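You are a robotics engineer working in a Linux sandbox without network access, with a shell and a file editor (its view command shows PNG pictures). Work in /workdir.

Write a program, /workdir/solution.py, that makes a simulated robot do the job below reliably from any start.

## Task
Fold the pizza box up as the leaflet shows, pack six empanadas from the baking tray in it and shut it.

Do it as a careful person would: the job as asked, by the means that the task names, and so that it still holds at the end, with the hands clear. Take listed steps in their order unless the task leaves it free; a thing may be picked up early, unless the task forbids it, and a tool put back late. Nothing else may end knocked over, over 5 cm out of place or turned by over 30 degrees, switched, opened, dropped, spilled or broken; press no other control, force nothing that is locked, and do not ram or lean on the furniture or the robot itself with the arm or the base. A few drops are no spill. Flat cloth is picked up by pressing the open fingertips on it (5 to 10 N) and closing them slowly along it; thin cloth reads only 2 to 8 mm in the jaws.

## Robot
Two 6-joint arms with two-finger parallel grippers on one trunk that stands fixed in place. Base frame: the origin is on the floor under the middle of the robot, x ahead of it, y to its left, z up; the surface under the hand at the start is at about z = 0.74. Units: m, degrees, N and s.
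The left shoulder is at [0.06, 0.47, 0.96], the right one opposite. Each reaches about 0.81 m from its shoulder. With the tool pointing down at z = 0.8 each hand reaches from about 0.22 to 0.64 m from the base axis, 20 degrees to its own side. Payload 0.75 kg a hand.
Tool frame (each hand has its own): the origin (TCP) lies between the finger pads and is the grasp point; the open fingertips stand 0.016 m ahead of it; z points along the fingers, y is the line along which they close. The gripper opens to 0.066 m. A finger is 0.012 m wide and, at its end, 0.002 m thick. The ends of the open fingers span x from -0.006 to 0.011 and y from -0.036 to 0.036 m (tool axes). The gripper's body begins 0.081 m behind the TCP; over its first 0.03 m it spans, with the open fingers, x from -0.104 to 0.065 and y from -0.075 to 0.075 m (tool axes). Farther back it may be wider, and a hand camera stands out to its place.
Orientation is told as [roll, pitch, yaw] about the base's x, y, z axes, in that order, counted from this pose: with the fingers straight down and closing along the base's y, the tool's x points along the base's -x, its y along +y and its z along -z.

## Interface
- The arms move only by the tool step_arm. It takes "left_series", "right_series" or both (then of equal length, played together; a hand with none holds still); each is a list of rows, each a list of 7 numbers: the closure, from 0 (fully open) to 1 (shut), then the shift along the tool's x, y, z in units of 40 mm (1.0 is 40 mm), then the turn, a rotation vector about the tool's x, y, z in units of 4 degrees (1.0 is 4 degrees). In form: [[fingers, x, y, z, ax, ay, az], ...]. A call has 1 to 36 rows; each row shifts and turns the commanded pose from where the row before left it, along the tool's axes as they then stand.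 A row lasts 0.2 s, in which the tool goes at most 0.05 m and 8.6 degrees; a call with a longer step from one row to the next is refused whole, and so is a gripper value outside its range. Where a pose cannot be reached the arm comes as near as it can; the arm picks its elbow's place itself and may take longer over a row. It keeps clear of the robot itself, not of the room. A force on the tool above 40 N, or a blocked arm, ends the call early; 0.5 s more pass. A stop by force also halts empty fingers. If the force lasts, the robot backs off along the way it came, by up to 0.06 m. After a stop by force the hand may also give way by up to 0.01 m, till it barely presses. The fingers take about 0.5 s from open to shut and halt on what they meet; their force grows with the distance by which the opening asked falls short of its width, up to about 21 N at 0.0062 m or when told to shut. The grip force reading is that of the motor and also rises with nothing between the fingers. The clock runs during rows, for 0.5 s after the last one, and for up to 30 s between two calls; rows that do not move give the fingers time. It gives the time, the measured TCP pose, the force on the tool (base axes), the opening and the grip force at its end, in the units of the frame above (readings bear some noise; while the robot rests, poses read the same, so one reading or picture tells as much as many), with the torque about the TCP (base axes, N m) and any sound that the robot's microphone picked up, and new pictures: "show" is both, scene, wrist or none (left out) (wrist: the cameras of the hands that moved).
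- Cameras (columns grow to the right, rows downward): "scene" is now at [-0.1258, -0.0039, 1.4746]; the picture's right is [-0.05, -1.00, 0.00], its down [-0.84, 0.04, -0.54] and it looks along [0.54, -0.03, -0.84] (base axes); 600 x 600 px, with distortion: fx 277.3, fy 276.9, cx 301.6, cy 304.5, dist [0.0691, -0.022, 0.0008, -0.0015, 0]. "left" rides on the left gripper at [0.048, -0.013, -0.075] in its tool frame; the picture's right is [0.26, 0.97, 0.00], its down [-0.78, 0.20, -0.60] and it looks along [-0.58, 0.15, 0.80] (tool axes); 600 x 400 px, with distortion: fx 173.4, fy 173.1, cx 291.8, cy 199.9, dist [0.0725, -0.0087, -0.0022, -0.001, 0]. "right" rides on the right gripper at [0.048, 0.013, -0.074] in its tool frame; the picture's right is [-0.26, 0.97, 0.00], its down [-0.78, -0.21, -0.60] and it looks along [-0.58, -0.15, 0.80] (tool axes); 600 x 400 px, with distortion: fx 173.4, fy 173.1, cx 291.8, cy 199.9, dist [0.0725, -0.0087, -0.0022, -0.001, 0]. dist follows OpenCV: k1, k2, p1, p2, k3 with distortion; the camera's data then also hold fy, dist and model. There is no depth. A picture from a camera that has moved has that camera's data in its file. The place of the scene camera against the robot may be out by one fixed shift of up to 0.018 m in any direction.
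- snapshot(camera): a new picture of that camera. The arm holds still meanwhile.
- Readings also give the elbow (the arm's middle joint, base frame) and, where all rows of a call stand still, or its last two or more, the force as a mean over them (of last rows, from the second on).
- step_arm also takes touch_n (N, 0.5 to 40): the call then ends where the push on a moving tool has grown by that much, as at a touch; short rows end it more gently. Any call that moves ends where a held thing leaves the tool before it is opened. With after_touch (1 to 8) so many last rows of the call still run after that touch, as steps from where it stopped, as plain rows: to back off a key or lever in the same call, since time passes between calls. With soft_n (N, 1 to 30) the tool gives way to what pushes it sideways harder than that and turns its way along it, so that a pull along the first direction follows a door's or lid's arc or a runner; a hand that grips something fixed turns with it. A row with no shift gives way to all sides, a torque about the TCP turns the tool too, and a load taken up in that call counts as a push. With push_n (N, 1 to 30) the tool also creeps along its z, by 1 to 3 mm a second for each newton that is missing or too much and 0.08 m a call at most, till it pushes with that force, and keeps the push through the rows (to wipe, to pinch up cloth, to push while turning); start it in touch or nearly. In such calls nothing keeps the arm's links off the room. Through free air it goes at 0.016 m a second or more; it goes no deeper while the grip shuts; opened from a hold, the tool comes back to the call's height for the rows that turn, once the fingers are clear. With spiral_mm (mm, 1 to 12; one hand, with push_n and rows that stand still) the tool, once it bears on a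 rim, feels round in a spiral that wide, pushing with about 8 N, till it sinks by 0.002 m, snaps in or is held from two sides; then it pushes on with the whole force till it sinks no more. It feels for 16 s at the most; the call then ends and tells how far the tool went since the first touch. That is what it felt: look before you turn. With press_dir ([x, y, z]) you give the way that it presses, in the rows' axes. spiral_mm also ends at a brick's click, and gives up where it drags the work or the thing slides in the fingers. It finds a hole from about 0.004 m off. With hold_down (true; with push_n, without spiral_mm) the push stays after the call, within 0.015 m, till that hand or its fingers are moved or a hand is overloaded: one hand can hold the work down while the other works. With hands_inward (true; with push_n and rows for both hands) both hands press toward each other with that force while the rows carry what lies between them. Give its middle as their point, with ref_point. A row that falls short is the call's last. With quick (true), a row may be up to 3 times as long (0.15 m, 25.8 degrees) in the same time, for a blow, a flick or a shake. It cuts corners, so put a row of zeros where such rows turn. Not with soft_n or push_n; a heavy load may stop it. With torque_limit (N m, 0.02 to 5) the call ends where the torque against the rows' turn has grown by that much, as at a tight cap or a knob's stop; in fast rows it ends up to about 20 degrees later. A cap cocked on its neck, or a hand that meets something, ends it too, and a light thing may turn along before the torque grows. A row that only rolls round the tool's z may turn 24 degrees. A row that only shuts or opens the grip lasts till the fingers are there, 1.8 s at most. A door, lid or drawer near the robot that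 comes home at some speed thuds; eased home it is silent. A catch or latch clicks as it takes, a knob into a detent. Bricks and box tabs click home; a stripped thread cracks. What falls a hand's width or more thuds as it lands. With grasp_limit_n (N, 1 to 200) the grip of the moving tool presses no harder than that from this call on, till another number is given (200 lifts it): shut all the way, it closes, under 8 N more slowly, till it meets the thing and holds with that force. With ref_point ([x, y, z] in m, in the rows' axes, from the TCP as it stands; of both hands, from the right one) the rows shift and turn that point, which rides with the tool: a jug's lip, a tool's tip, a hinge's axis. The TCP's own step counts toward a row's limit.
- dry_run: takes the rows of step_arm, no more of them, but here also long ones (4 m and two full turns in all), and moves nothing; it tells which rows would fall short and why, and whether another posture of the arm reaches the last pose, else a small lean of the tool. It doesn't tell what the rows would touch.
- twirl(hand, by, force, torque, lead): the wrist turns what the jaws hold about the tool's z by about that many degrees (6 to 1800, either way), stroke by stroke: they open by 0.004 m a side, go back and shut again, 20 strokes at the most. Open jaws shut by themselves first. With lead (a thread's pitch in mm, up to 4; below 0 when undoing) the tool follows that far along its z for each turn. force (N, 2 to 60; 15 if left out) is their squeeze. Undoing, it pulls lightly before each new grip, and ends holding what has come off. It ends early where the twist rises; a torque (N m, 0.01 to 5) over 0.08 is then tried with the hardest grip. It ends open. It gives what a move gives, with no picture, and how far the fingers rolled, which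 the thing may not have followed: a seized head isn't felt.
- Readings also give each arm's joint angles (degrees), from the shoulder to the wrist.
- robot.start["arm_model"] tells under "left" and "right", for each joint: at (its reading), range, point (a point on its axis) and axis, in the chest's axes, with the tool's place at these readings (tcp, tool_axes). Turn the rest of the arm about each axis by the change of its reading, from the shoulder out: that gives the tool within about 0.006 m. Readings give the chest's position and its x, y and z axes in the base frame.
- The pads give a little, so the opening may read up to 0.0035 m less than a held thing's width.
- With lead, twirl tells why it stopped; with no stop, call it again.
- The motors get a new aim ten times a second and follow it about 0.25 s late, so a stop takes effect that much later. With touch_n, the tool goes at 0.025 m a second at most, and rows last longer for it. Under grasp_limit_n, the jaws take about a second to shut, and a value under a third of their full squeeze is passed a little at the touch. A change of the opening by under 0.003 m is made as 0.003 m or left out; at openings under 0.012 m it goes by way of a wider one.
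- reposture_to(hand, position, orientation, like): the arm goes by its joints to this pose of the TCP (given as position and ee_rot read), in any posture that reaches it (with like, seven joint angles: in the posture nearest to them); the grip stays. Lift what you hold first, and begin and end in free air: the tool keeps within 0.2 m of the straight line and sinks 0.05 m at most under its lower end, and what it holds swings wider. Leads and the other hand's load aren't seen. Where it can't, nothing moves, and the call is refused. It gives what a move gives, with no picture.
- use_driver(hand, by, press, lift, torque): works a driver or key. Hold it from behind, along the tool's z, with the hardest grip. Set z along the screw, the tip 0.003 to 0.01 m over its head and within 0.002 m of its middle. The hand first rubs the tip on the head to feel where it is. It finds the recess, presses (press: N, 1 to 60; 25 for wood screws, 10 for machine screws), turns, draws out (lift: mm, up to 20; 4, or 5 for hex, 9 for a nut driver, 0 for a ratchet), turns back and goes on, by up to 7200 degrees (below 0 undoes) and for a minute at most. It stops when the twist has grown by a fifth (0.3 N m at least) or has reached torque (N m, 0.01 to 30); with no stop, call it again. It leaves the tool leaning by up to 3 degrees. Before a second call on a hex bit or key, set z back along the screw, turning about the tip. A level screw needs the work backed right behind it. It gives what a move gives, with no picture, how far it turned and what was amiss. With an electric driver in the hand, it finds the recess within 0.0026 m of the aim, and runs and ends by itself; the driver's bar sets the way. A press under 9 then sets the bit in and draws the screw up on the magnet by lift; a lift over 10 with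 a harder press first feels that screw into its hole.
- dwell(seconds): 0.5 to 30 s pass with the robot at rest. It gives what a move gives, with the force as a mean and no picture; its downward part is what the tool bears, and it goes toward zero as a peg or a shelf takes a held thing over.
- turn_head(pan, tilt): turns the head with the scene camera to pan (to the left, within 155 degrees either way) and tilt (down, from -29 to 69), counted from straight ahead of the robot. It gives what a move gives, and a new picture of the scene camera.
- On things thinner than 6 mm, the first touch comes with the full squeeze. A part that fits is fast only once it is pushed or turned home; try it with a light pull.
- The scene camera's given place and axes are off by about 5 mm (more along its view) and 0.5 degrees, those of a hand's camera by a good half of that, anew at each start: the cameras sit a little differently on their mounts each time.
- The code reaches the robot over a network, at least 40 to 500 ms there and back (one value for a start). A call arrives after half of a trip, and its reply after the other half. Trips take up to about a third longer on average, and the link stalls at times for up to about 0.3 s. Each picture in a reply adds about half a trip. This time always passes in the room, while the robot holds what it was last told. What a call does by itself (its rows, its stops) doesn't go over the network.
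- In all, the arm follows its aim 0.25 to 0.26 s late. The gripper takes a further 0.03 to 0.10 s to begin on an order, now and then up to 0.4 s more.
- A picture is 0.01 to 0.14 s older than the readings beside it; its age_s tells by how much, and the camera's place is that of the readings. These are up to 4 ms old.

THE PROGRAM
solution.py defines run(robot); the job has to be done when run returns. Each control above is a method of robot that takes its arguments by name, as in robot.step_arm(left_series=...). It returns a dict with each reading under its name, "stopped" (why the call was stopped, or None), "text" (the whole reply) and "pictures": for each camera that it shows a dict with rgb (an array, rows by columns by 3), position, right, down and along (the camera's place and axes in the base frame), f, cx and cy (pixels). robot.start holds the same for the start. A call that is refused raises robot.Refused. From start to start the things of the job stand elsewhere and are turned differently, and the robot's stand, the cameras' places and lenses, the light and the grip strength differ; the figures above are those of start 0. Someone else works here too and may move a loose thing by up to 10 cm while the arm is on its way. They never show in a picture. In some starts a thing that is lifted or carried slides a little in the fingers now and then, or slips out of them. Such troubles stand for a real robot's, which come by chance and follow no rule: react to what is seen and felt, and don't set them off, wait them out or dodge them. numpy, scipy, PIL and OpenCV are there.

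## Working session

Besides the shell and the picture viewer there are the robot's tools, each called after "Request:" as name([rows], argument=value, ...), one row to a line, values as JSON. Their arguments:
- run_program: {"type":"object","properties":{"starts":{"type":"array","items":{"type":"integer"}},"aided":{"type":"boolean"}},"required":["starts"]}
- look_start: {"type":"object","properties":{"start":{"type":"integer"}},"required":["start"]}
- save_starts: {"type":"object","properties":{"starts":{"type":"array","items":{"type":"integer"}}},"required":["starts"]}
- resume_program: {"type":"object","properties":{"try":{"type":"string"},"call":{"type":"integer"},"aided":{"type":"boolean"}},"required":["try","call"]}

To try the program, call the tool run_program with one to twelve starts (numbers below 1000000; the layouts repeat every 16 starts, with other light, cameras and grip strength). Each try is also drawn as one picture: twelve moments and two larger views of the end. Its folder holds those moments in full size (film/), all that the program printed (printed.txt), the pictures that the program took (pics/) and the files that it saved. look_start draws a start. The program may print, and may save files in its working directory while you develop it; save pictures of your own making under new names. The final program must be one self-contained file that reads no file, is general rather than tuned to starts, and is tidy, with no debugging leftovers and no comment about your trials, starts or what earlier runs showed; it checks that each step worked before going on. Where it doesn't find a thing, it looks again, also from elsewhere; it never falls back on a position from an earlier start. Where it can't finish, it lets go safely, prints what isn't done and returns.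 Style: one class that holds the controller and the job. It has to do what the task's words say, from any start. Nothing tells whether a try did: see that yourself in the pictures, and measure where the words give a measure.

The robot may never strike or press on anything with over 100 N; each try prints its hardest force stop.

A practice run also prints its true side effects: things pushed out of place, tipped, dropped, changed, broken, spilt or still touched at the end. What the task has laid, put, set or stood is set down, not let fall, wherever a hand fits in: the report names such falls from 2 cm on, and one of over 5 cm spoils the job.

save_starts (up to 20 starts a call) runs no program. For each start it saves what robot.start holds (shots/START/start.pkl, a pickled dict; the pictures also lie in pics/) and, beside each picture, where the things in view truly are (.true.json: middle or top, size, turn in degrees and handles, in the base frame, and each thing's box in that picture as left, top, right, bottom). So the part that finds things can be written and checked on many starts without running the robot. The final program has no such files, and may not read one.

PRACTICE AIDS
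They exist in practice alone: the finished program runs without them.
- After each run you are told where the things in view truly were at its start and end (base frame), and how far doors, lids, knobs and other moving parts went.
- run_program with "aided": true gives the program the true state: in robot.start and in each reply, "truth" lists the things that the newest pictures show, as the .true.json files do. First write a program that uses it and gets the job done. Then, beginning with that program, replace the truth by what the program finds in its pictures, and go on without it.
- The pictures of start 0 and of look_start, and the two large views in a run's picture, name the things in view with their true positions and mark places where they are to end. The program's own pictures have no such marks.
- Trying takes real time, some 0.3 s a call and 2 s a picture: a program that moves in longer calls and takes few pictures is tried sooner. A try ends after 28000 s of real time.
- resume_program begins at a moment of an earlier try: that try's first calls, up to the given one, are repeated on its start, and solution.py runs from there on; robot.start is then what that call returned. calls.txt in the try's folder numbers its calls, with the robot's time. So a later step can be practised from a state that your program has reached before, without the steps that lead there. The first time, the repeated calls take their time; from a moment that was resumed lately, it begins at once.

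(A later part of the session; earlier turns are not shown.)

```bash
cd /workdir && cat src/b_see.py; ls runs | tail -40; diff bak_086/i_job.py src/i_job.py
```

```text
# ---- the blank: each panel's parent and outline (mm, anticlockwise, its first edge the crease)
def blank():
    panels = {'base': (None, [(-106.5, -112), (106.5, -112), (106.5, 111.3), (-106.5, 111.3)]),
              'front': ('base', [(-107.5, 111.3), (107.5, 111.3), (107.5, 160), (-107.5, 160)]),
              'top': ('front', [(-106, 160), (106, 160), (106, 167), (-106, 167)]),
              'inner': ('top', [(-103, 167), (103, 167), (102, 214.8), (-102, 214.8)]),
              'back': ('base', [(106.5, -112), (-106.5, -112), (-106.5, -162.5), (106.5, -162.5)]),
              'lid': ('back', [(101, -162.5), (-101, -162.5), (-101, -372), (101, -372)]),
              'flap': ('lid', [(97, -372), (-97, -372), (-86, -414), (86, -414)])}
    paired = {'side': ('base', [(106.5, 108), (106.5, -109), (156, -109), (156, 108)]),
              'front ear': ('side', [(109.3, 108), (154, 108), (154, 147), (143.2, 168), (109.3, 168)]),
              'back ear': ('side', [(154, -109), (109.8, -109), (109.8, -164.8), (143, -164.8), (154, -146)]),
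              'wing': ('lid', [(101, -169), (101, -367), (143, -351), (143, -213), (135, -194), (122, -177.5),
                               (112, -171)])}
    for name, (parent, outline) in paired.items():
        for s in (1, -1):
            order = outline if s > 0 else outline[1::-1] + outline[:1:-1]
            panels[name, s] = ((parent, s) if parent in paired else parent), [(s * x, y) for x, y in order]
    return {k: (parent, np.c_[np.array(o) / 1000, np.zeros(len(o))]) for k, (parent, o) in panels.items()}


PANELS = blank()
NAMES = list(PANELS)
PARENT = np.array([NAMES.index(p) if p else 0 for p, _ in PANELS.values()])
CREASE = np.array([o[0] for _, o in PANELS.values()])
AXIS = np.array([unit(o[1] - o[0]) for _, o in PANELS.values()])
CROSS = np.cross(np.eye(3)[None], AXIS[:, None])


def outlines():
    """Points along the panels' edges, and each panel's edges as lines with the inside below zero."""
    points, lines = [], np.zeros((len(NAMES), 7, 3))
    for i, (_, outline) in enumerate(PANELS.values()):
        for j, (a, b) in enumerate(zip(outline, np.roll(outline, -1, 0))):
            along, length = unit(b - a), np.linalg.norm(b - a)
            out = np.cross(along, Z)
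            lines[i, j] = out[0], out[1], -out @ a
            shared = any(PARENT[k] == i and AXIS[k] @ along < -0.999 and abs((CREASE[k] - a) @ out) < 0.001
                         for k in range(1, len(NAMES)))
            if not shared and length > 0.01:
                points += [np.r_[i, j == 0, a + along * d, along, out] for d in np.arange(0.004, length - 0.003, 0.006)]
    points = np.array(points)
    points[(points[:, 3] > 0.2147) & (abs(abs(points[:, 2]) - 0.059) < 0.017), 3] += 0.0031
    return points[:, 0].astype(int), points[:, 1] > 0, points[:, 2:5], points[:, 5:8], points[:, 8:], lines


OWNER, FOLD, SPOT, ALONG, OUT, LINES = outlines()

# The estimate: the box (x, y, yaw, height), its creases, the joints' offsets, and for each camera
# its lasting error and that of one picture.
ANGLE = {name: 3 + i for i, name in enumerate(NAMES) if i}
OFFSET = {'left': slice(18, 24), 'right': slice(24, 30)}
MOUNT = {'left': slice(30, 36), 'right': slice(36, 42), 'scene': slice(42, 48)}
JITTER = {'left': slice(48, 54), 'right': slice(54, 60), 'scene': slice(60, 66)}
# Views of the flat blank: the hand's place on it, its lean outward and aside, and its yaw.
VIEWS = {'right': [(-0.02, -0.14, 0.24, -20, 10, -20), (-0.1, -0.22, 0.24, -10, -20, 80), (0.02, -0.32, 0.1, 0, 40, 80),
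                   (-0.04, -0.18, 0.1, 20, 40, 70), (0.06, -0.16, 0.1, -20, -40, 70), (-0.1, 0.02, 0.1, -20, -10, -20),
                   (0.04, -0.02, 0.1, 40, -40, -30), (-0.08, -0.14, 0.18, 40, -20, -90), (0.1, -0.2, 0.18, 30, 40, -90),
                   (-0.04, -0.32, 0.14, -20, 40, -30)],
         'left': [(0.02, 0.2, 0.24, 10, -20, -70), (-0.02, 0, 0.24, 40, -20, 80), (-0.1, 0.02, 0.14, 20, 40, 80),
                  (0, 0.12, 0.08, 20, -40, 90), (-0.08, 0.22, 0.08, -10, -30, 50), (-0.08, 0.22, 0.14, 40, -30, 30),
                  (-0.1, 0.12, 0.14, 10, 40, -20), (0.04, 0.18, 0.1, 10, -30, -90), (-0.04, 0.2, 0.1, -20, -30, -50),
                  (0.04, 0.24, 0.08, 40, -40, -40)]}
AREA, CELL = np.array([[0.05, 0.85], [-0.75, 0.65]]), 0.002


def placed(x):
    """Each panel's turn and shift from the flat blank to the base frame."""
    a = x[3:18, None, None]
    turns = np.eye(3) + np.sin(a) * CROSS + (1 - np.cos(a)) * CROSS @ CROSS
    R, t = [spin(2, x[2])], [np.array([x[0], x[1], TABLE + CARD / 2 + x[3]])]
    for H, c, k in zip(turns[1:], CREASE[1:], PARENT[1:]):
        t.append(t[k] + R[k] @ (c - H @ c))
        R.append(R[k] @ H)
    return np.array(R), np.array(t)


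def prepare(name, picture, pose=None, cast=0.0):
    """A picture with its camera's data (against the tool, if on a hand) and the layers in which edges are sought."""
    rgb = (picture['rgb'] * np.exp([-cast / 2, 0, cast / 2])).astype(np.float32)
    p, R = np.array(picture['position']), np.array([picture[k] for k in ('right', 'down', 'along')]).T
    if pose:
        p, R = pose[1].T @ (p - pose[0]), pose[1].T @ R
    grey = cv2.GaussianBlur(rgb.mean(2), (0, 0), 0.7)
    r, g, b = np.log(cv2.GaussianBlur(rgb, (0, 0), 1.0) + 4).transpose(2, 0, 1)
    hidden = cv2.dilate((r - b < np.interp(grey, [30, 60, 90, 150, 170], [0.9, 0.45, 0.22, 0.1, -1])).astype(np.uint8), np.ones((3, 3)))
    hidden = cv2.morphologyEx(hidden, cv2.MORPH_OPEN, np.ones((7, 7)))
    return dict(picture, name=name, p=p, R=R, q=ik(name, *pose) if pose else None, warm=r - b,
                layers=np.dstack([np.log(grey + 8), g - (r + b) / 2, 1 - hidden]).astype(np.float32))


def camera(view, x):
    error = x[MOUNT[view['name']]] + x[JITTER[view['name']]]
    p, R = view['p'] + error[:3], cv2.Rodrigues(error[3:])[0] @ view['R']
    if view['q'] is None:
        return p, R
    P, T = fk(view['name'], view['q'] + x[OFFSET[view['name']]])
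    return P + T @ p, T @ R


def project(view, x, points):
    p, R = camera(view, x)
    c = (points - p) @ R
    u, v = c[:, :2].T / np.maximum(c[:, 2], 1e-3)
    k1, k2, p1, p2 = view['dist'][:4]
    r = np.minimum(u * u + v * v, 5)
    g = 1 + k1 * r + k2 * r * r
    return np.c_[view['f'] * (u * g + 2 * p1 * u * v + p2 * (r + 2 * u * u)) + view['cx'],
                 view['fy'] * (v * g + p1 * (r + 2 * v * v) + 2 * p2 * u * v) + view['cy']]


def trace(view, x, reach=4):
    """The edges that a view should show, and how much like an edge the picture is across each (half pixels)."""
    R, t = placed(x)
    eye, own = camera(view, x)[0], R[OWNER]
    sight = eye - np.einsum('nij,nj->ni', own, SPOT) - t[OWNER]
    local = np.einsum('nji,nj->ni', own, sight)
    face, other = local[:, 2], np.einsum('ni,ni->n', R[PARENT[OWNER], :, 2], sight)
    bent = x[3 + OWNER]
    inside = (face > 0) & (other > 0)
    across = np.where(inside, np.tan(np.minimum(bent, 2) / 2), -np.sin(bent / 2)) * FOLD
    up = np.where(FOLD, np.where(inside, 1, -np.cos(bent / 2)), -np.sign(face * (local * OUT).sum(1)))
    spots = SPOT + CARD / 2 * (up[:, None] * Z - across[:, None] * OUT)
    points = np.einsum('nij,nj->ni', own, spots) + t[OWNER]
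    start, way = np.einsum('kji,kj->ki', R, eye - t), np.einsum('kji,nj->nki', R, points - eye)
    depth = -start[:, 2] / np.where(way[..., 2] == 0, 1e-9, way[..., 2])
    hit = start + way * depth[..., None] + Z
    hit = (np.einsum('nki,kei->nke', hit, LINES) <= 0).all(2) & (depth > 0) & (OWNER[:, None] != np.arange(len(R)))
    alone = ~(hit & (depth > 1)).any(1) & ~(FOLD & (face * other > 0))
    spots[:, 2] = np.where(FOLD | alone | (own[:, 2, 2] > 0.99), spots[:, 2], np.sign(face) * CARD / 2)
    points = np.einsum('nij,nj->ni', own, spots) + t[OWNER]
    uv = project(view, x, points)
    along = project(view, x, points + np.einsum('nij,nj->ni', own, ALONG) * 1e-4) - uv
    length = np.linalg.norm(along, axis=1, keepdims=True) + 1e-12
    along /= length
    normal = along[:, ::-1] * [1, -1] * -np.sign(face)[:, None]
    keep = (~(hit & (depth < 1)).any(1) & (~FOLD | (bent > 0.5)) & (length[:, 0] > 0.008)
            & (abs(uv * 2 / view['rgb'].shape[1::-1] - 1) < 1 + reach / 300).all(1))
    if keep.sum() == 0:
        return None
    uv, along, normal, alone = uv[keep], along[keep], normal[keep], alone[keep, None]
    grid = uv[:, None] + normal[:, None] * np.arange(-reach - 2, reach + 2.1, 0.5)[:, None]
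    grey, hue, clear = (sum(cv2.remap(view['layers'], (grid + k * along[:, None]).astype(np.float32), None,
                                      cv2.INTER_LINEAR) for k in (-1.5, 0, 1.5)) / 3).transpose(2, 0, 1)
    step, tint = abs(grey[:, 2:-6] - grey[:, 6:-2]), hue[:, :-8] - hue[:, 8:]
    clear = np.minimum(clear[:, :-8], clear[:, 8:]) > 0.99
    strength = np.where(alone, np.maximum(0.6 * step / 0.15 + 0.6 * tint / 0.06, 0), step / 0.15)
    faint = (FOLD & inside)[keep]
    strength[faint] = np.hypot(strength[faint], 0.4)
    return dict(view=view, owner=OWNER[keep], spots=spots[keep], uv=uv, normal=normal, clear=clear,
                strength=strength * clear, weight=np.minimum(length[keep, 0] * 15, 1) * np.where(faint, 0.6, 1))


def shifted(edges, x):
    """How far (pixels) the traced edges lie across themselves under another estimate."""
    R, t = placed(x)
    points = np.einsum('nij,nj->ni', R[edges['owner']], edges['spots']) + t[edges['owner']]
    return ((project(edges['view'], x, points) - edges['uv']) * edges['normal']).sum(1)


def linear(views, x, root, reach):
    """Edge strengths of all views, with the edges' shift for each of the directions in root."""
    traced = [e for e in (trace(v, x, reach) for v in views) if e]
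    J = np.array([np.concatenate([shifted(e, x + d * 1e-4) for e in traced]) / 1e-4 for d in root.T]).T
    return J, *(np.concatenate([e[k] for e in traced]) for k in ('strength', 'clear', 'weight'))


def likeness(strength, clear, blur):
    table = np.where(clear, np.tanh(strength), 0.3).astype(np.float32)
    return cv2.GaussianBlur(cv2.dilate(table, np.ones((1, 2 * int(blur) + 1))), (0, 1), 2 * blur)


def search(views, x, root, z, reach, wide):
    """The best guess near x + root z, by rounds of random draws."""
    J, strength, clear, weight = linear(views, x + root @ z, root, reach)
    _, size, ways = np.linalg.svd(J, full_matrices=False)
    ways = ways[size > 0.4 * np.sqrt(len(J))]
    if not len(ways):
        return z
    A, rng = (J @ ways.T).astype(np.float32), np.random.default_rng(0)
    mean, cov, rows = np.zeros(len(ways)), np.eye(len(ways)) * wide ** 2, np.arange(len(J))
    for blur in np.geomspace(max(reach / 8, 1), 0.6, 6):
        table = likeness(strength, clear, blur)
        draws = rng.multivariate_normal(mean, cov, 1200)
        draws[0] = mean
        k = np.clip((draws.astype(np.float32) @ A.T + reach) * 2 + 0.5, 0, 4 * reach).astype(int)
        score = table[rows, k] @ weight - 1.0 * ((z + draws @ ways) ** 2).sum(1)
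        best = draws[np.argsort(-score)[:30]]
        mean, cov = best[:5].mean(0), np.atleast_2d(np.cov(best.T)) + 0.05 * cov
    return z + mean @ ways


def refine(views, x, root, z):
    """Least squares onto the nearest edges; gives the step, its covariance and the share of edges found."""
    for reach, scale in ((4, 1.5), (3, 0.8), (2, 0.5)):
        J, strength, clear, weight = linear(views, x + root @ z, root, reach)
        k = np.arange(-reach, reach + 0.1, 0.5)
        j = np.argmax((strength * np.exp(-0.5 * (k / reach) ** 2))[:, 1:-1], 1) + 1
        a, b, c = (strength[np.arange(len(j)), j + d] for d in (-1, 0, 1))
        gap = k[j] + 0.25 * np.clip((a - c) / np.minimum(a - 2 * b + c, -1e-6), -2, 2)
        found = (b > 0.45) & (b >= np.maximum(a, c)) & (np.minimum(a, c) > 0)
        step = np.zeros(len(z))
        for _ in range(4):
            w = weight * found * np.tanh(b) / (scale ** 2 + (gap - J @ step) ** 2) / 4
            info = J.T @ (J * w[:, None]) + np.eye(len(z))
            step = np.linalg.solve(info, J.T @ (w * gap) - z)
        z = z + step
    seen = weight * clear[:, 2 * reach]
    return z, np.linalg.inv(info), seen @ (found & (abs(gap - J @ step) < 1.2)) / (seen.sum() + 10)


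def agreement(views, x):
    traced = [e for e in (trace(v, x, 1) for v in views) if e]
    return sum((e['weight'] * e['clear'][:, 2]) @ (np.tanh(e['strength'].max(1)) - 0.5) for e in traced)


def match(views, x, cov, guesses=()):
    """Fits the estimate to the pictures, trying each guess at some creases' angles (degrees by name).

    Gives it with its covariance and the share of the edges that were found."""
    x, cov = x.copy(), cov.copy()
    for view in views:
        cov[JITTER[view['name']], JITTER[view['name']]] = np.diag([0.0007] * 3 + [0.003] * 3) ** 2
    for name in {name for guess in guesses for name in guess}:
        cov[ANGLE[name], ANGLE[name]] = 0.07 ** 2
    size, ways = np.linalg.eigh(cov)
    root = ways[:, size > 1e-12] * np.sqrt(size[size > 1e-12])
    if not any(trace(view, x) for view in views):
        return x, cov, 0
    z, tried = search(views, x, root, search(views, x, root, np.zeros(root.shape[1]), 36, 1), 12, 0.3), []
    for guess in guesses:
        k, y = [ANGLE[name] for name in guess], x.copy()
        y[k] = np.radians(list(guess.values())) - root[k] @ z
        w = refine(views, y, root, search(views, y, root, z, 12, 0.6))[0]
        tried.append((agreement(views, y + root @ w) - 6 * abs(y[k] + root[k] @ w - x[k]).mean(), y, w))
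    if tried:
        _, x, z = max(tried, key=lambda t: t[0])
    z, known, share = refine(views, x, root, z)
    x, cov = x + root @ z, root @ known @ root.T
    x[48:], cov[48:], cov[:, 48:] = 0, 0, 0
    return x, cov, share


def from_above(view, x, image, z, cell):
    """The picture as laid on a level plane; rows run along the base's x, columns along its y."""
    u, v = np.meshgrid(np.arange(*AREA[0], cell), np.arange(*AREA[1], cell), indexing='ij')
    uv = project(view, x, np.c_[u.ravel(), v.ravel(), np.full(u.size, z)])
    return cv2.remap(image, uv.reshape(*u.shape, 2).astype(np.float32), None, cv2.INTER_LINEAR)


def colour_cast(view, x):
    """How much warmer than they are a camera shows the card and the wood around the box."""
    layers = np.dstack([view['warm'], view['rgb'].mean(2)]).astype(np.float32)
    i, j = ((x[:2] - AREA[:, 0]) / 0.01).astype(int)
    warm, grey = from_above(view, x, layers, TABLE, 0.01)[max(0, i - 10):i + 10, max(0, j - 30):j + 15].transpose(2, 0, 1)
    return np.median(warm[grey >= 0.7 * np.percentile(grey, 90)]) - 0.4


def locate(view, x, yaws, cell=0.005):
    """Where on the table the box's shape, as now folded, best covers what looks like card."""
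    grey, hue, clear, warm = from_above(view, x, np.dstack([view['layers'], view['warm']]), TABLE, cell).transpose(2, 0, 1)
    brown = (clear > 0.9) & (warm > 0.2)
    card = np.clip((grey - np.median(grey[brown])) / 0.4, -0.5, 0.5) + np.clip((hue - np.median(hue[brown])) / 0.08, -1, 1)
    card, eye, found = np.where(brown, card, 0).astype(np.float32), camera(view, x)[0], []
    for yaw in yaws:
        shape = np.zeros((201, 201), np.float32)
        for (_, outline), R, t in zip(PANELS.values(), *placed(np.r_[x[:2], yaw, x[3:]])):
            corners = outline @ R.T + t - eye
            corners = (eye + corners * (TABLE - eye[2]) / corners[:, 2:])[:, :2] - x[:2]
            cv2.fillConvexPoly(shape, np.round(corners[:, ::-1] / cell + 100).astype(np.int32), 1)
        score = cv2.filter2D(card, -1, shape - cv2.GaussianBlur(shape, (0, 0), 5), borderType=cv2.BORDER_CONSTANT)
        found.append((score.max(), *(AREA[:, 0] + np.array(np.unravel_index(score.argmax(), score.shape)) * cell), yaw))
    return np.r_[max(found)[1:], x[3:]]


def crust(view, x):
    """The map of the table, in cells of CELL, of what has the colour of baked dough."""
    layers = np.dstack([view['warm'], view['rgb'][..., 0]]).astype(np.float32)
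    warm, red = from_above(view, x, layers, TABLE + 0.015, CELL).transpose(2, 0, 1)
    wood = (warm > 0.2) & (red > 70)
    if wood.any():
        wood = (warm > min(0.55, np.median(warm[wood])) + 0.21) & (red > 0.72 * np.median(red[wood]))
    mask = wood.astype(np.uint8)
    gleams = [c for c in cv2.findContours(mask, cv2.RETR_LIST, cv2.CHAIN_APPROX_NONE)[0]
              if cv2.contourArea(c) * CELL ** 2 < 0.0008]
    for outline in gleams:
        cv2.drawContours(mask, [outline], 0, 1, -1)
    return cv2.morphologyEx(mask, cv2.MORPH_OPEN, np.ones((4, 4)))


def pastries(mask, neck=3):
    """The single empanadas on that map: each one's middle, the direction of its length and its width."""
    found = []
    for outline in cv2.findContours(mask, cv2.RETR_EXTERNAL, cv2.CHAIN_APPROX_NONE)[0]:
        points = outline[:, 0, ::-1] * CELL + AREA[:, 0]
        m = cv2.moments(cv2.convexHull(outline))
        way = spin(2, 0.5 * np.arctan2(2 * m['mu11'], m['mu02'] - m['mu20']))[:2, :2]
        low, high = (points @ way).min(0), (points @ way).max(0)
        if (abs(high - low - [0.06, 0.034]) < [0.022, 0.017]).all() and m['m00'] * CELL ** 2 > 0.0006:
            found.append((np.r_[way @ (low + high) / 2, TABLE], np.r_[way[:, 0], 0], high[1] - low[1]))
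        elif neck < 9 and 0.0018 < cv2.contourArea(outline) * CELL ** 2 < 0.013:
            blob = cv2.drawContours(np.zeros_like(mask), [outline], 0, 1, -1)
            cores = cv2.distanceTransform(blob, cv2.DIST_L2, 5) > neck
            owner = cv2.distanceTransformWithLabels((~cores).astype(np.uint8), cv2.DIST_L2, 5)[1]
            for k in np.unique(owner):
                found += pastries(blob * (owner == k), neck + 1)
    return found
086_start89
086_start91
086_start93
087_start64
087_start66
087_start68
087_start69
087_start70
087_start72
087_start74
087_start78
087_start79
087_start80
087_start82
087_start89
088_start100
088_start102
088_start103
088_start106
088_start109
088_start76
088_start82
088_start83
088_start89
088_start91
088_start94
088_start95
089_start76
090_start112
090_start114
090_start115
090_start116
090_start117
090_start118
090_start119
090_start120
090_start121
090_start122
090_start124
090_start127
21a22,24
>         if guesses:
>             self.rise('right')
>             self.look('right', guesses=guesses)
40c43
<         names, clicks = ('front', 'top', 'inner'), self.clicks
---
>         names = 'front', 'top', 'inner'
42c45
<                                                 (54, 20, 35), (54, 10, 5), (42, 55, 44), (42, 35, 10)]]
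---
>                                                 (54, 20, 35), (54, 10, 5), (42, 55, 44), (42, 35, 10), (42, 5, 8)]]
44c47
<             if attempt:
---
>             if attempt or not self.load['right'][0].any():
46c49,52
<             self.stand('left', 'right')
---
>             if self.angle('front') < 80:
>                 self.clicks = 0
>             if not self.stand('left', 'right'):
>                 continue
51,52c57,61
<             for x in (0, 0.055, -0.055):
<                 if self.angle('front') > 80 and (x == 0 or self.clicks < clicks + 2):
---
>             for k, x in enumerate((0, 0, 0.055, -0.055, 0)):
>                 if self.angle('front') > 80 and (k == 0 or self.clicks < 2):
>                     if k:
>                         self.coax('left', x)
>                         self.look('left', guesses=states)
55c64
<             if self.angle('front') > 80:
---
>             if self.angle('front') > 80 and self.clicks >= 2:
72a82
>         states = [dict(back=back, lid=lid) for back, lid in ((30, 0), (20, 0), (15, 8), (8, 16), (0, 22), (9, 0), (0, 0))]
74,75c84,85
<             if attempt:
<                 self.x[ANGLE['back']] = 0
---
>             if attempt and self.angle('back') + self.angle('lid') < 8:
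>                 self.x[[ANGLE['back'], ANGLE['lid']]] = 0
79,82c89,93
<             self.bring(0.355, -0.015)
<             self.rise('right', 0.88)
<             self.go('right', nearest('right', (self.aim['right'][0] - Y * 0.1, self.aim['right'][1])))
<             self.hold('left', 0, 0.04, 25)
---
>             if self.angle('back') + self.angle('lid') < 8:
>                 self.bring(0.355, -0.015)
>                 self.rise('right', 0.88)
>                 self.go('right', nearest('right', (self.aim['right'][0] - Y * 0.1, self.aim['right'][1])))
>             self.hold('left', 0, -0.01, 30)
85,86c96,98
<             self.look('right', guesses=self.expect('back', 20, 0, 36))
<             if self.angle('back') > 12:
---
>             self.x[ANGLE['back']] *= 0.7
>             self.look('right', guesses=states)
>             if self.angle('back') > 9 and self.angle('back') + self.angle('lid') > 12:
95c107,108
<             outside, cover = self.stock(h)
---
>             self.look()
>             outside, cover = self.stock(h, 'scene')
99a113,115
>             if not outside and self.slots:
>                 self.over(h, nearest(h, at(self.spot(*((0, 0.2), (0.05, 0.32), (-0.03, 0.1))[attempt % 3], 0.18), DOWN)))
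>                 outside = self.stock(h, h)[0]
104,109c120,123
<             place, along = min(outside, key=lambda e: np.linalg.norm(e[0] - shoulder(h))
<                                + sum(np.linalg.norm(e[0] - p) < 0.02 for p in missed))
<             foot = self.take(h, place, along, slot[2])
<             if foot is None:
<                 missed.append(place)
<             elif self.put(h, foot, *slot):
---
>             misses = lambda e: sum(np.linalg.norm(e[0] - p) < 0.02 for p in missed)
>             pick = min(outside, key=lambda e: np.linalg.norm(e[0] - shoulder(h)) + misses(e))
>             foot = self.take(h, *pick, slot[2], misses(pick))
>             if foot is not None and self.put(h, foot, *slot):
110a125,126
>             else:
>                 missed.append(pick[0])
115,116c131,137
<         states = [dict(zip(names, s)) for s in [(90, 90, 90), (88, 80, 80), (88, 70, 70), (86, 60, 62), (80, 50, 62),
<                                                 (65, 45, 62), (50, 40, 62), (35, 25, 62), (20, 0, 62)]]
---
>         states = [dict(zip(names, s)) for s in [(90, 90, 90), (88, 80, 80), (88, 68, 65), (90, 57, 60), (88, 48, 60), (75, 55, 60),
>                                                 (60, 48, 60), (50, 40, 60), (35, 25, 60), (18, 0, 60), (5, 20, 60)]]
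> 
>         def inspect(*expected):
>             self.x[[ANGLE[k] for k in names]] = np.radians(expected)
>             self.hover('left', lambda: at(self.front(-0.06, 0.15), self.hinge('front', 0)[4](-25)), states, 0.9)
>             return self.angle('back') + self.angle('lid')
119c140,144
<             self.tuck('left', 'right')
---
>             if inspect(90, 57, 60) > 130 and self.angle('back') > 76:
>                 self.tuck('left', 'right')
>             else:
>                 p, R = self.aim['right']
>                 self.go('right', (p - self.box()[1] @ Y * 0.22 + Z * 0.02, R), step=0.012)
121,122c146
<             self.x[[ANGLE[k] for k in names]] = np.radians(90)
<             self.hover('left', lambda: at(self.front(-0.05, 0.14), self.hinge('front', 0)[4](-25)), states, 0.92)
---
>             done = inspect(90, 90, 90) > 174 and self.share > 0.52
124c148
<             if self.angle('back') + self.angle('lid') > 174:
---
>             if done:
```

```bash
cd /workdir && for d in runs/086_* runs/087_* runs/088_*; do l=$(grep -E '68:w' $d/log.txt | head -1 | sed -E 's/>>\[[^]]*\]//g' | cut -c1-330); [ -n "$l" ] && echo "${d:5}: $l"; done; diff bak_086/g_lid.py bak_088/g_lid.py | tail -40
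```

```text
086_start70:     [91 57 60 94 93 -0,0] 68:w-2 [89 68 84 -0,0] 72:w1 [87 75 94 -0,0] 76:w1 [86 80 96 -0,0] 80:w-1 [87 84 95 -0,0] 82:w0 [87 85 90 -0,0] 84:w1 [87 87 90 -0,0] 86:w0 [87 88 90 -0,0] 87:w0 [87 89 89 -0,1] [88 93 87 -0,1]
086_start76:     [90 55 59 96 89 4,6]   68:w-2 [86 72 32 3,-17] 72:w-1 [85 74 49 3,-24] 76:w1 [86 77 51 4,-26] 80:w1 [86 80 51 4,-26] 82:w-1 [86 82 51 4,-28] 84:w2 [87 83 51 3,-30] 86:w-0 [88 84 51 3,-32] 87:w1 [87 83 52 3,-39] [87 85 56 3,-40]
086_start80:     [90 59 59 93 93 -1,-2] 68:w-0 [86 71 76 -1,-2] 72:w-0 [86 76 88 -1,-2] 76:w0 [86 80 91 -1,-2] 80:w0 [86 83 90 -1,-2] 82:w0 [87 86 90 -1,-2] 84:w-0 [87 87 90 -1,-2] 86:w0 [87 88 90 -1,-2] 87:w-0 [87 89 89 -1,-2] [88 94 86 -1,-2]
086_start82:     [2 ? ? ? ? 2,2] 68:w-1 [-0 22 ? 3,11] 72:w-0 [-0 22 ? 3,12] 76:w-0 [-0 22 ? 3,12] 80:w-0 [-0 22 ? 3,12] 82:w1 [-0 22 ? 3,12] 84:w0 [-0 22 ? 3,12] 86:w0 [-0 22 ? 3,12] 87:w-1 [-0 22 ? 3,13] [-0 22 ? 3,13]
086_start87:     [91 57 63 97 94 2,1] 68:w-0 [86 71 80 2,1] 72:w-0 [86 76 88 2,-3] 76:w-0 [86 79 90 2,-3] 80:w0 [86 83 88 2,-3]  82:w-0 [87 85 90 2,-4] 84:w-1 [87 84 90 3,-4] 86:w0 [87 85 90 3,-4] 87:w-0 [87 86 90 3,-4] [87 90 89 3,-4]
086_start93:     [91 58 60 97 94 1,1] 68:w0 [88 69 82 1,1] 72:w2 [86 76 91 1,1] 76:w-1 [86 80 98 1,-0] 80:w-0 [87 83 97 1,-0] 82:w0 [87 86 91 1,-0] 84:w1 [87 87 90 1,-0] 86:w1 [87 88 90 1,-0] 87:w0 [87 89 89 1,1] [88 94 86 1,1]
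088_start100:     [90 67 60 3,1] 68:w-2 [86 76 60 3,1] 72:w-0 [86 81 72 4,-0] 76:w-0 [86 83 76 5,-2]
088_start103:     [90 66 58 3,-0] 68:w-1 [86 75 58 3,-0] 72:w-0 [86 79 70 5,-2] 76:w-0 [86 83 76 6,-4] 80:w-1 [86 83 75 7,-5] 82:w1 [86 83 73 7,-5] 84:w1 [86 84 73 7,-5] 86:w1 [90 85 55 5,-4] 87:w0 [90 85 53 5,-4] [90 87 30 5,-4]
088_start106:     [90 67 60 -0,1] 68:w-1 [86 77 60 -0,1] 72:w2 [86 81 71 2,-1] 76:w-1 [86 83 76 4,-3] 80:w-1 [86 83 75 5,-5] 82:w0 [87 88 58 5,-5] 84:w-1 [87 89 59 5,-5] 86:w0 [90 86 49 5,-4] 87:w-0 [90 86 39 5,-3] [90 89 23 5,-3]
088_start109:     [90 67 60 1,-0] 68:w1 [86 76 60 1,-0] 72:w2 [86 81 75 3,-2] 76:w-0 [86 83 78 4,-2] 80:w0 [86 82 88 4,-3]  82:w1 [87 85 90 1,-4] 84:w-0 [87 85 90 1,-4] 86:w0 [87 86 90 1,-4] 87:w1 [87 86 90 1,-4] [87 91 88 1,-4]
088_start76:     [90 68 58 2,0] 68:w1 [90 72 60 2,0] 72:w1 [86 81 72 4,0] 76:w-1 [86 83 76 5,-1] 80:w-2 [86 83 76 7,-2] 82:w-0 [86 83 74 7,-2] 84:w1 [86 84 68 7,-2] 86:w-0 [88 87 40 6,-2] 87:w0 [90 86 33 6,-1] [90 88 23 6,-1]
088_start82:     [90 66 59 4,-0] 68:w-1 [90 71 67 4,-0] 72:w-0 [86 78 79 5,-0] 76:w0 [86 82 83 6,-0] 80:w1 [86 82 87 6,-0]  82:w-0 [87 85 90 4,-0] 84:w-0 [87 85 90 5,-1] 86:w1 [87 86 90 5,-1] 87:w0 [87 86 90 5,-0] [87 90 89 5,-0]
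088_start83:     [90 65 61 4,2] 68:w-1 [88 72 64 4,2] 72:w-0 [86 79 79 4,2] 76:w0 [86 83 80 4,2] 80:w1 [86 82 86 4,2] 82:w0 [86 82 87 4,1] 84:w0 [86 82 87 5,1] 86:w1 [86 83 79 5,1] 87:w0 [90 85 52 5,1] [90 87 32 5,1]
088_start89:     [90 66 61 2,1] 68:w-2 [88 74 61 2,1] 72:w-1 [86 80 67 2,-3] 76:w-1 [86 83 74 2,-4] 80:w-1 [86 84 73 3,-5] 82:w0 [86 84 72 3,-5] 84:w0 [86 84 72 3,-5] 86:w1 [90 85 54 3,-5] 87:w0 [90 86 51 3,-5] [90 88 27 3,-5]
088_start91:     [90 66 57 4,1] 68:w-2 [86 76 57 4,1] 72:w-0 [86 79 72 6,-1] 76:w0 [86 83 75 6,-1]
088_start94:     [91 65 62 2,-3] 68:w-2 [90 69 72 2,-3] 72:w-1 [86 78 82 3,-2] 76:w-1 [86 82 87 3,-2] 80:w-0 [86 83 88 3,-2]  82:w1 [87 85 90 2,-2] 84:w-0 [87 85 90 2,-3] 86:w1 [87 86 90 2,-3] 87:w0 [87 87 90 2,-3] [87 90 89 2,-3]
088_start95:     [90 66 59 1,-0] 68:w-2 [87 74 60 1,-0] 72:w-0 [86 79 74 1,-2] 76:w-0 [86 82 80 1,-2] 80:w1 [86 83 81 2,-3] 82:w2 [86 83 81 2,-4] 84:w1 [86 83 81 3,-4] 86:w-0 [90 85 52 2,-4] 87:w0 [90 86 48 2,-4] [90 88 25 2,-4]
<         R, start = self.hinge('flap', 0)[4](-45), min(115, self.angle('back') + self.angle('lid') - 3)
< 
<         def pose(angle):
<             lid = max(min(12, 0.2 * angle), angle - 90)
<             return at(self.on_lid(angle - lid, lid, np.interp(angle, [110, 140], [0.188, 0.1]), -0.003), R)
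<         self.over(h, at(self.on_lid(0, 0, 0.26, 0.03), R), 0.95, 0)
<         self.go(h, pose(start))
<         self.go(h, *[pose(a) for a in np.linspace(start + 4, 125, 28)], step=0.012)
<         self.probe(stop, 'back', 'lid', 'flap', ('wing', 1), ('wing', -1))
<         self.go(h, *[pose(a) for a in np.linspace(129, 150, 7)], step=0.012)
---
>         R, back, lid = self.hinge('flap', 0)[4](-45), self.angle('back'), self.angle('lid')
>         if back + lid > 70:
>             # Once both creases are soft, only a push low on the lid stands the back wall up.
>             start = self.on_lid(back, lid, 0.015) - self.box()[1] @ Y * 0.08
>             path = [(a, lid, 0.015) for a in np.linspace(back - 10, 90, 8)]
>             path += [(90, lid + (60 - lid) * f, 0.015 + 0.085 * f) for f in np.linspace(0.1, 1, 8)]
>         else:
>             start, angles = self.on_lid(0, 0, 0.26, 0.03), np.r_[np.linspace(back + lid - 3, 125, 29), np.linspace(129, 150, 7)]
>             lids = np.maximum(np.clip(0.2 * angles, lid, max(lid, 12)), angles - 90)
>             path = zip(angles - lids, lids, np.interp(angles, [110, 140], [0.188, 0.1]))
>         self.over(h, at(start, R), 0.95, 0)
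>         path = [at(self.on_lid(*place, -0.003), R) for place in path]
>         self.go(h, path[0])
>         self.go(h, *path[1:], step=0.012)
51a60,61
>         (p, R), n = self.aim[stop], self.box()[1] @ Y
>         self.go(stop, (p + n * 0.04 + Z * 0.01, R), (p + n * 0.08 + Z * 0.12, R))
65,67c75,76
<         inner, (p, R) = tip(side, 0.056), self.aim[h]
<         self.go(h, (p + n * 0.04 + Z * 0.01, R), (p + n * 0.08 + Z * 0.12, R), at(top(60) + n * 0.06 + Z * 0.03, lean(-15), inner),
<                 at(top(60) + Z * 0.02, lean(-15), inner), jaws=[0, 0, 0.056, 0.056])
---
>         inner, start = tip(side, 0.044), min(52, self.angle('lid') - 4)
>         self.go(h, at(top(start) + n * 0.08 + Z * 0.04, lean(-15), inner), at(top(start) + Z * 0.03, lean(-10), inner), jaws=0.044)
69c78,79
<         self.go(h, at(top(64), lean(-15), inner), step=0.008)
---
>         self.go(h, at(top(start + 3), lean(-6), inner), at(top(64), lean(-10), inner), step=0.008)
>         self.probe(h, 'back', 'lid', 'flap')
```

```bash
cd /workdir && grep -n -E '^== 4' -A14 runs/090_start118/log.txt | cut -c1-260; echo; grep -h -E 'hold l' runs/090_*/log.txt | cut -c1-90; grep -h -E 'hold r' runs/090_*/log.txt | cut -c1-90
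```

```text
78:== 4 t=852.7
79-L32 t860 l0.68 (371 -118 -1.2) e(-1 2 -0) 
80-    hold l tip (1 49 7) err (-2 3 -6) F (-9 12 4) w0.0/0 g24
81-L33 t872 r0.75 (372 -119 -1.0) e(-1 1 -0) be+=-22[-21]
82-    [-16 -42,17]
83-L34 t889 r0.65 (329 -102 -6.5) e(-0 1 -1) be+=92[-16]
84-L35 t894 r0.70 (328 -102 -6.4) e(-1 1 -0) be+=-14[-16]
85-    [8 -33,27]
86-L36 t911 r0.67* (309 -98 -17.4) e(1 0 -0) be+=7[8]
87-L37 t919 r0.65 (309 -97 -17.1) e(-0 1 -0) be+=8[8]
88-    [126 6,22]
89-L38 t935 r0.70 (315 -75 -9.9) e(1 0 -1) be+=72[69]
90-L39 t941 r0.69 (315 -75 -9.9) e(0 0 -1) be+=72[69]
91-GIVEUP fold the back ears in an ear does not stay in: ('back ear', 1) back_ears sweep
92-    [172 5,-2]

    hold l tip (0 48 3) err (0 0 -1) F (-7 11 20) w0.0/0 g19
    hold l tip (3 42 4) err (-2 -2 -6) F (-6 4 14) w0.0/0 g20
    hold l tip (4 45 8) err (-1 -1 -3) F (-5 2 11) w0.0/0 g20
    hold l tip (4 -10 3) err (1 -1 -0) F (-8 10 23) w0.0/0 g20
    hold l tip (3 152 3) err (1 -1 -0) F (3 -8 12) w0.0/0 g17
    hold l tip (1 47 3) err (-1 -1 -4) F (-7 10 18) w0.0/0 g17
    hold l tip (5 45 10) err (-2 -1 -3) F (-6 3 11) w0.0/0 g18
    hold l tip (1 -7 3) err (0 0 -0) F (7 -10 13) w0.0/0 g16
    hold l tip (-0 151 2) err (1 -0 -0) F (-2 2 16) w0.0/0 g26
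    hold l tip (2 150 2) err (0 0 -0) F (-8 10 22) w0.0/0 g22
    hold l tip (-0 48 2) err (-1 -0 -4) F (-4 6 17) w0.0/0 g25
    hold l tip (2 43 7) err (-1 -2 -4) F (-3 1 14) w0.0/0 g26
    hold l tip (-2 42 4) err (-2 -1 -5) F (-3 2 11) w0.0/0 g23
    hold l tip (-2 -8 2) err (0 -1 0) F (6 -10 11) w0.0/0 g23
    hold l tip (4 150 3) err (-0 -0 -1) F (-6 7 18) w0.0/0 g26
    hold l tip (1 47 3) err (-0 -1 -3) F (-1 -1 16) w0.0/0 g25
    hold l tip (1 42 7) err (-2 -2 -5) F (-4 1 14) w0.0/0 g26
    hold l tip (0 -10 3) err (0 -0 -1) F (-7 13 21) w0.0/0 g26
    hold l tip (2 149 3) err (0 0 -1) F (-11 13 22) w0.0/0 g23
    hold l tip (-1 49 3) err (-1 -1 -2) F (-3 3 14) w0.0/0 g23
    hold l tip (2 44 8) err (-1 -1 -3) F (-5 3 10) w0.0/0 g26
    hold l tip (2 -9 3) err (0 -0 -0) F (-5 7 21) w0.0/0 g26
    hold l tip (1 49 7) err (-2 3 -6) F (-9 12 4) w0.0/0 g24
    hold l tip (2 48 4) err (-1 -1 -2) F (-6 7 16) w0.0/0 g24
    hold l tip (2 150 1) err (0 -0 -1) F (-14 14 23) w0.0/0 g20
    hold l tip (0 48 3) err (-1 -1 -3) F (-3 4 15) w0.0/0 g19
    hold l tip (2 -8 2) err (-0 -0 -0) F (4 -8 20) w0.0/0 g20
    hold l tip (1 48 2) err (-1 -1 -3) F (-7 8 18) w0.0/0 g18
    hold l tip (3 44 9) err (-1 -0 -3) F (-6 3 11) w0.0/0 g18
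    hold l tip (1 -10 2) err (0 -0 -1) F (-6 10 21) w0.0/0 g19
    hold l tip (-1 46 3) err (-0 -1 -2) F (-4 7 18) w0.0/0 g18
    hold l tip (-2 44 8) err (-1 -0 -2) F (-3 2 10) w0.0/0 g18
    hold l tip (1 -12 3) err (0 -0 -1) F (-7 11 21) w0.0/0 g16
    hold l tip (1 151 2) err (0 -0 -0) F (-7 8 21) w0.0/0 g23
    hold l tip (-2 50 3) err (-1 1 -2) F (-2 0 13) w0.0/0 g24
    hold l tip (2 43 5) err (-1 -2 -5) F (-4 0 14) w0.0/0 g25
    hold l tip (3 -4 3) err (-3 4 -8) F (-5 3 5) w0.0/0 g23
    hold l tip (3 152 1) err (1 -1 -1) F (-7 7 21) w0.0/0 g26
    hold l tip (0 150 1) err (0 -0 -1) F (-9 11 22) w0.0/0 g26
    hold l tip (1 149 1) err (0 -1 -1) F (-4 7 23) w0.0/0 g26
    hold l tip (-0 46 2) err (0 -2 -3) F (-1 2 15) w0.0/0 g26
    hold l tip (2 44 7) err (-1 -1 -4) F (-3 3 12) w0.0/0 g26
    hold l tip (5 44 7) err (-1 -2 -4) F (-4 2 13) w0.0/0 g26
    hold l tip (2 44 8) err (-1 -0 -3) F (-4 3 10) w0.0/0 g26
    hold l tip (1 -11 1) err (-1 -0 -1) F (-6 9 19) w0.0/0 g26
    hold l tip (4 150 3) err (0 0 -1) F (-8 12 21) w0.0/0 g25
    hold l tip (-1 47 3) err (1 -1 -1) F (-4 9 22) w0.0/0 g26
    hold l tip (1 43 5) err (-1 -2 -5) F (-1 0 14) w0.0/0 g25
    hold l tip (2 -10 3) err (-0 -0 -1) F (-7 7 21) w0.0/0 g24
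    hold r tip (-21 -14 5) err (0 0 0) F (1 0 12) w0.0/0 g20
    hold r tip (-20 -14 3) err (1 1 -0) F (-8 -7 20) w0.0/0 g17
    hold r tip (-18 -16 3) err (0 0 -0) F (-8 -7 20) w0.0/0 g26
    hold r tip (-17 -16 3) err (1 1 -0) F (-6 -4 19) w0.0/0 g26
    hold r tip (-21 -14 4) err (1 1 -0) F (-0 -1 15) w0.0/0 g26
    hold r tip (-18 -14 4) err (0 -0 -0) F (-8 -7 23) w0.0/0 g24
    hold r tip (-21 -10 4) err (1 1 -0) F (-1 -5 15) w0.0/0 g25
    hold r tip (-21 -15 4) err (1 0 0) F (3 0 17) w0.0/0 g20
    hold r tip (-20 -15 4) err (0 1 -0) F (-3 -3 18) w0.0/0 g18
    hold r tip (-23 -13 4) err (0 1 0) F (4 0 15) w0.0/0 g17
    hold r tip (-20 -15 4) err (0 0 -0) F (-2 -2 14) w0.0/0 g25
    hold r tip (-23 -13 2) err (1 0 -0) F (4 1 16) w0.0/0 g26
    hold r tip (-18 -14 4) err (0 0 -0) F (-10 -8 21) w0.0/0 g26
```

```bash
cd /workdir && cat dev/mock.py; for s in 121 124; do grep -n -E '^== 8' -A16 runs/090_start$s/log.txt | sed -E 's/>>\[[^]]*\]//g' | cut -c1-220; done
```

```text
import glob,sys,pickle,traceback,os
exec(''.join(open(f).read() for f in sorted(glob.glob('/workdir/src/[a-y]_*.py'))))
class Refused(Exception): pass
class Mock:
    Refused=Refused
    def __init__(s,st):
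        s.start=pickle.load(open(f'/workdir/shots/{st}/start.pkl','rb')); s.now=dict(s.start); s.rows=0; s.calls=0; s.bad={}
        s.p={h:(np.array(s.now[h+'_position']),Rot.from_euler('xyz',s.now[h+'_ee_rot'],degrees=True).as_matrix()@DOWN) for h in SIDE}
    def out(s):
        for h in SIDE:
            q=ik(h,*s.p[h]); p,R=s.p[h] if q is None else fk(h,q+yielding(h,q))
            low=min((p+R@tip(k,s.now[h+'_opening']))[2] for k in(1,-1)); p=p+Z*max(0,TABLE+0.002-low)
            s.now[h+'_position']=p; s.now[h+'_ee_rot']=Rot.from_matrix(R@DOWN).as_euler('xyz',degrees=True)
        s.now['stopped']=None; s.now['text']=''; return dict(s.now)
    def flag(s,what):
        st=[f.name for f in traceback.extract_stack() if f.name not in('<module>','step_arm','play','go','flag','<lambda>')]
        s.bad.setdefault('>'.join(st)+' '+what[0],what[1:])
    def step_arm(s,**k):
        s.calls+=1
        for h in SIDE:
            for r in k.get(h+'_series',[]):
                p,R=s.p[h]; r=np.array(r); assert np.linalg.norm(r[1:4])*0.04<=0.05 and np.linalg.norm(r[4:])*4<=8.6
                s.p[h]=p+R@r[1:4]*0.04,R@Rot.from_rotvec(np.radians(r[4:]*4)).as_matrix(); s.rows+=1
                s.now[h+'_opening']=max((1-r[0])*WIDE,s.floor())
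                if not reachable(h,s.p[h]): q=ik(h,*s.p[h]); s.flag((h+' reach',s.p[h][0].round(3),None if q is None else np.degrees(q).round()))
                body=lambda h:s.p[h][0]-s.p[h][1][:,2]*0.11
                d=np.linalg.norm(body('left')-body('right'))
                if d<0.17: s.flag(('near',round(d,3)))
        return s.out()
    def floor(s):
        names=[f.name for f in traceback.extract_stack()]
        return 0.008 if 'roll' in names else 0.035 if {'take','put'}&set(names) else 0.002
    def reposture_to(s,hand,position,orientation,like):
        s.p[hand]=np.array(position),Rot.from_euler('xyz',orientation,degrees=True).as_matrix()@DOWN; return s.out()
    def turn_head(s,**k): pass
    def dwell(s,**k): return s.out()
class M(Job):
    def note(s,*a): pass
    show=probe=trail=spotted=note
    def look(s,*h,guesses=()): s.n+=1+len(h); s.share=0.7; return True
    def view(s,name): s.n+=1; return name
    def survey(s):
        for h in SIDE: s.park(h)
    def coax(s,h,x): Job.coax(s,h,x); s.clicks+=0.5
    def stock(s,h,n):
        o,c=Job.stock(s,h,n); return o,lambda m,half: len(GONE) if half==0.1 else 0
    def lift(s,*a,**k): Job.lift(s,*a,**k); return 56
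def crust(view,x): return np.zeros((400,700),np.uint8)
def pastries(mask):
    T=json.load(open(f'/workdir/shots/{ST}/pics/000_scene.true.json'))['things']
    E=[(np.r_[t['centre'][:2],TABLE],rot(Z,t['yaw'])@X,0.036) for t in T if t['name']=='empanada']
    return [e for i,e in enumerate(E) if i not in GONE]
import json
for ST in map(int,sys.argv[1:]):
    r=Mock(ST); j=M(r); j.n=0; GONE=set(); j.x[:3]=(0.304,-0.234,-0.785) if ST%16==1 else (0.43,-0.1,0.1*(ST%2))
    def put(*a):
        ok=Job.put(j,*a); return ok
    take=j.take
    def take2(h,place,*a):
        f=take(h,place,*a); T=json.load(open(f'/workdir/shots/{ST}/pics/000_scene.true.json'))['things']
        GONE.add(int(np.argmin([np.linalg.norm(t['centre'][:2]-place[:2]) for t in T if t['name']=='empanada']))); return f
    j.take=take2
    for what,step in j.steps():
        try: step()
        except GiveUp as e: print(ST,'GIVEUP',what,e,[f.name+':%d'%f.lineno for f in traceback.extract_tb(e.__traceback__)][1:])
    print(ST,'calls',r.calls,'rows',r.rows,'pics',j.n)
    for k,v in r.bad.items(): print('  ',k,*v)
152:== 8 t=1329.9
153-L66 t1334 l0.66 (359 -9 -3.6) e(-1 1 0) top=97[89] s+=94[89] fe-=85[90] w+=100[95]
154-    swung r tip (0 -24 107) err (0 2 3) F (-4 -6 5) w0.0/0 g18
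155-    [90 57 60 95 92 1,3]
156-L67 t1363 l0.69 (358 -6 -3.8) e(-2 -0 0) top=96[89] back=94[90] lid=54[57] flap=58[60] s+=94[89] fe-=84[90] w+=100[95]
157-    [90 63 60 2,0] [90 64 60 2,0] 67: [90 65 60 2,0] 69: [85 72 63 3,0] 71: [85 74 71 6,-5] 75: [86 80 70 11,-10] 79: [86 80 70 12,-12] 83: [86 80 69 12,-14]  85: [83 64 72 17,-17] 86: [83 64 68 13,-14] 87: [91 57 68
158-L68 t1412 l0.59 (349 42 -6.3) e(-6 -7 -0) top=96[89] back=90[82] lid=54[62] flap=60[56] s+=94[89] fe-=85[90] be+=93[89] w+=100[93]
159-L69 t1416 l0.62 (353 50 -6.1) e(-1 1 -0) top=95[89] back=48[82] lid=44[62] flap=57[56] fe-=85[90] be+=93[89] w+=100[93]
160-L70 t1425 l0.62 (353 50 -6.2) e(-1 1 -0) top=94[89] back=48[82] lid=44[62] fe-=85[90] w+=100[93]
161-    swung r tip (0 -27 104) err (0 -1 -0) F (-5 -9 4) w0.0/0 g16
162-    [87 62 56 93 91 1,2]
163-L71 t1444 l0.64 (352 53 -6.5) e(-2 1 -0) top=95[89] back=91[87] lid=58[62] flap=57[56] fe-=84[90] w+=100[93]
164-    [87 68 56 2,-1] [87 69 56 2,-1] 67: [85 72 56 2,-1] 69: [85 74 57 2,-2] 71: [86 77 61 5,-8] 75: [86 80 60 10,-13] 79: [86 80 59 13,-16]  83: [87 80 60 14,-18]  85: [83 65 59 19,-24] 86: [83 66 54 17,-22]  87: [83
165-L72 t1500 l0.63 (358 93 -8.6) e(-1 1 0) top=95[89] back=50[87] lid=46[47] flap=59[54] fe-=85[90] w+=100[93]
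166-L73 t1504 l0.69 (358 94 -8.7) e(-2 2 0) top=94[89] back=50[87] lid=45[47] flap=59[54] fe-=85[90] w+=100[93]
167-L74 t1512 l0.68 (358 94 -8.7) e(-1 2 0) top=94[89] back=50[87] flap=58[54] fe-=85[90] w+=100[92]
168-    swung r tip (1 -28 104) err (0 -2 -1) F (-6 -10 3) w0.0/0 g17
202:== 8 t=1810.6
203-L86 t1815 l0.67 (360 -9 -2.8) e(-2 1 0) top=97[91] inner=94[88] s+=95[90]
204-    swung r tip (1 -26 109) err (1 1 4) F (-5 -6 5) w0.0/0 g26
205-    [90 55 60 96 89 3,1]
206-L87 t1844 l0.65 (358 -7 -2.9) e(-5 -0 0) top=96[91] inner=93[88] back=92[90] lid=54[55] flap=58[60] s+=95[90] fe-=85[90]
207-    [90 63 60 5,0] [90 63 60 5,0] 67: [90 64 60 5,0] 69: [86 70 61 5,0] 71: [85 73 69 8,-4] 75: [85 75 69 15,-10] 79: [86 79 68 15,-12] 83: [86 79 67 14,-13] 85: [85 75 67 14,-12] 86: [84 67 66 13,-7]  87: [82 62 69 
208-L88 t1894 l0.64 (358 52 -5.2) e(-4 -0 1) top=96[91] inner=93[88] back=87[82] lid=56[62] flap=59[58] s+=95[90] fe-=85[90]
209-L89 t1898 l0.61 (355 53 -5.0) e(-6 0 1) top=96[91] inner=93[88] back=49[82] lid=41[62] flap=60[58] s+=95[90] fe-=84[90]
210-L90 t1908 l0.58 (356 52 -5.0) e(-5 -1 1) top=95[91] inner=93[88] back=49[82] lid=42[62] s+=94[90] fe-=83[90]
211-    swung r tip (2 -29 104) err (2 -3 -1) F (-5 -9 3) w0.0/0 g25
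212-    [86 60 58 95 88 6,4]
213-L91 t1925 l0.62 (355 55 -5.2) e(-7 -0 1) top=96[91] inner=93[88] back=92[86] lid=54[61] flap=59[58] s+=94[90] fe-=83[90]
214-    [86 68 58 7,0] [86 69 58 7,0] 67: [85 71 58 7,0] 69: [85 72 60 7,0] 71: [85 74 64 10,-5] 75: [86 80 63 15,-10] 79: [86 80 62 17,-13]  83: [84 69 64 22,-18]  85: [83 63 64 23,-20] 86: [83 64 60 22,-19]  87: [83 63
215-L92 t1980 l0.59 (372 38 -4.1) e(-5 -1 1) top=96[91] inner=93[89] back=51[86] lid=43[61] flap=60[60] s+=95[90] fe-=83[90]
216-L93 t1989 l0.58 (373 37 -4.0) e(-4 -2 1) top=96[91] inner=93[89] back=51[86] lid=43[61] s+=94[90] fe-=83[90]
217-    swung r tip (2 -29 104) err (2 -2 -0) F (-5 -8 2) w0.0/0 g25
218-    [85 62 60 93 88 4,3]
```

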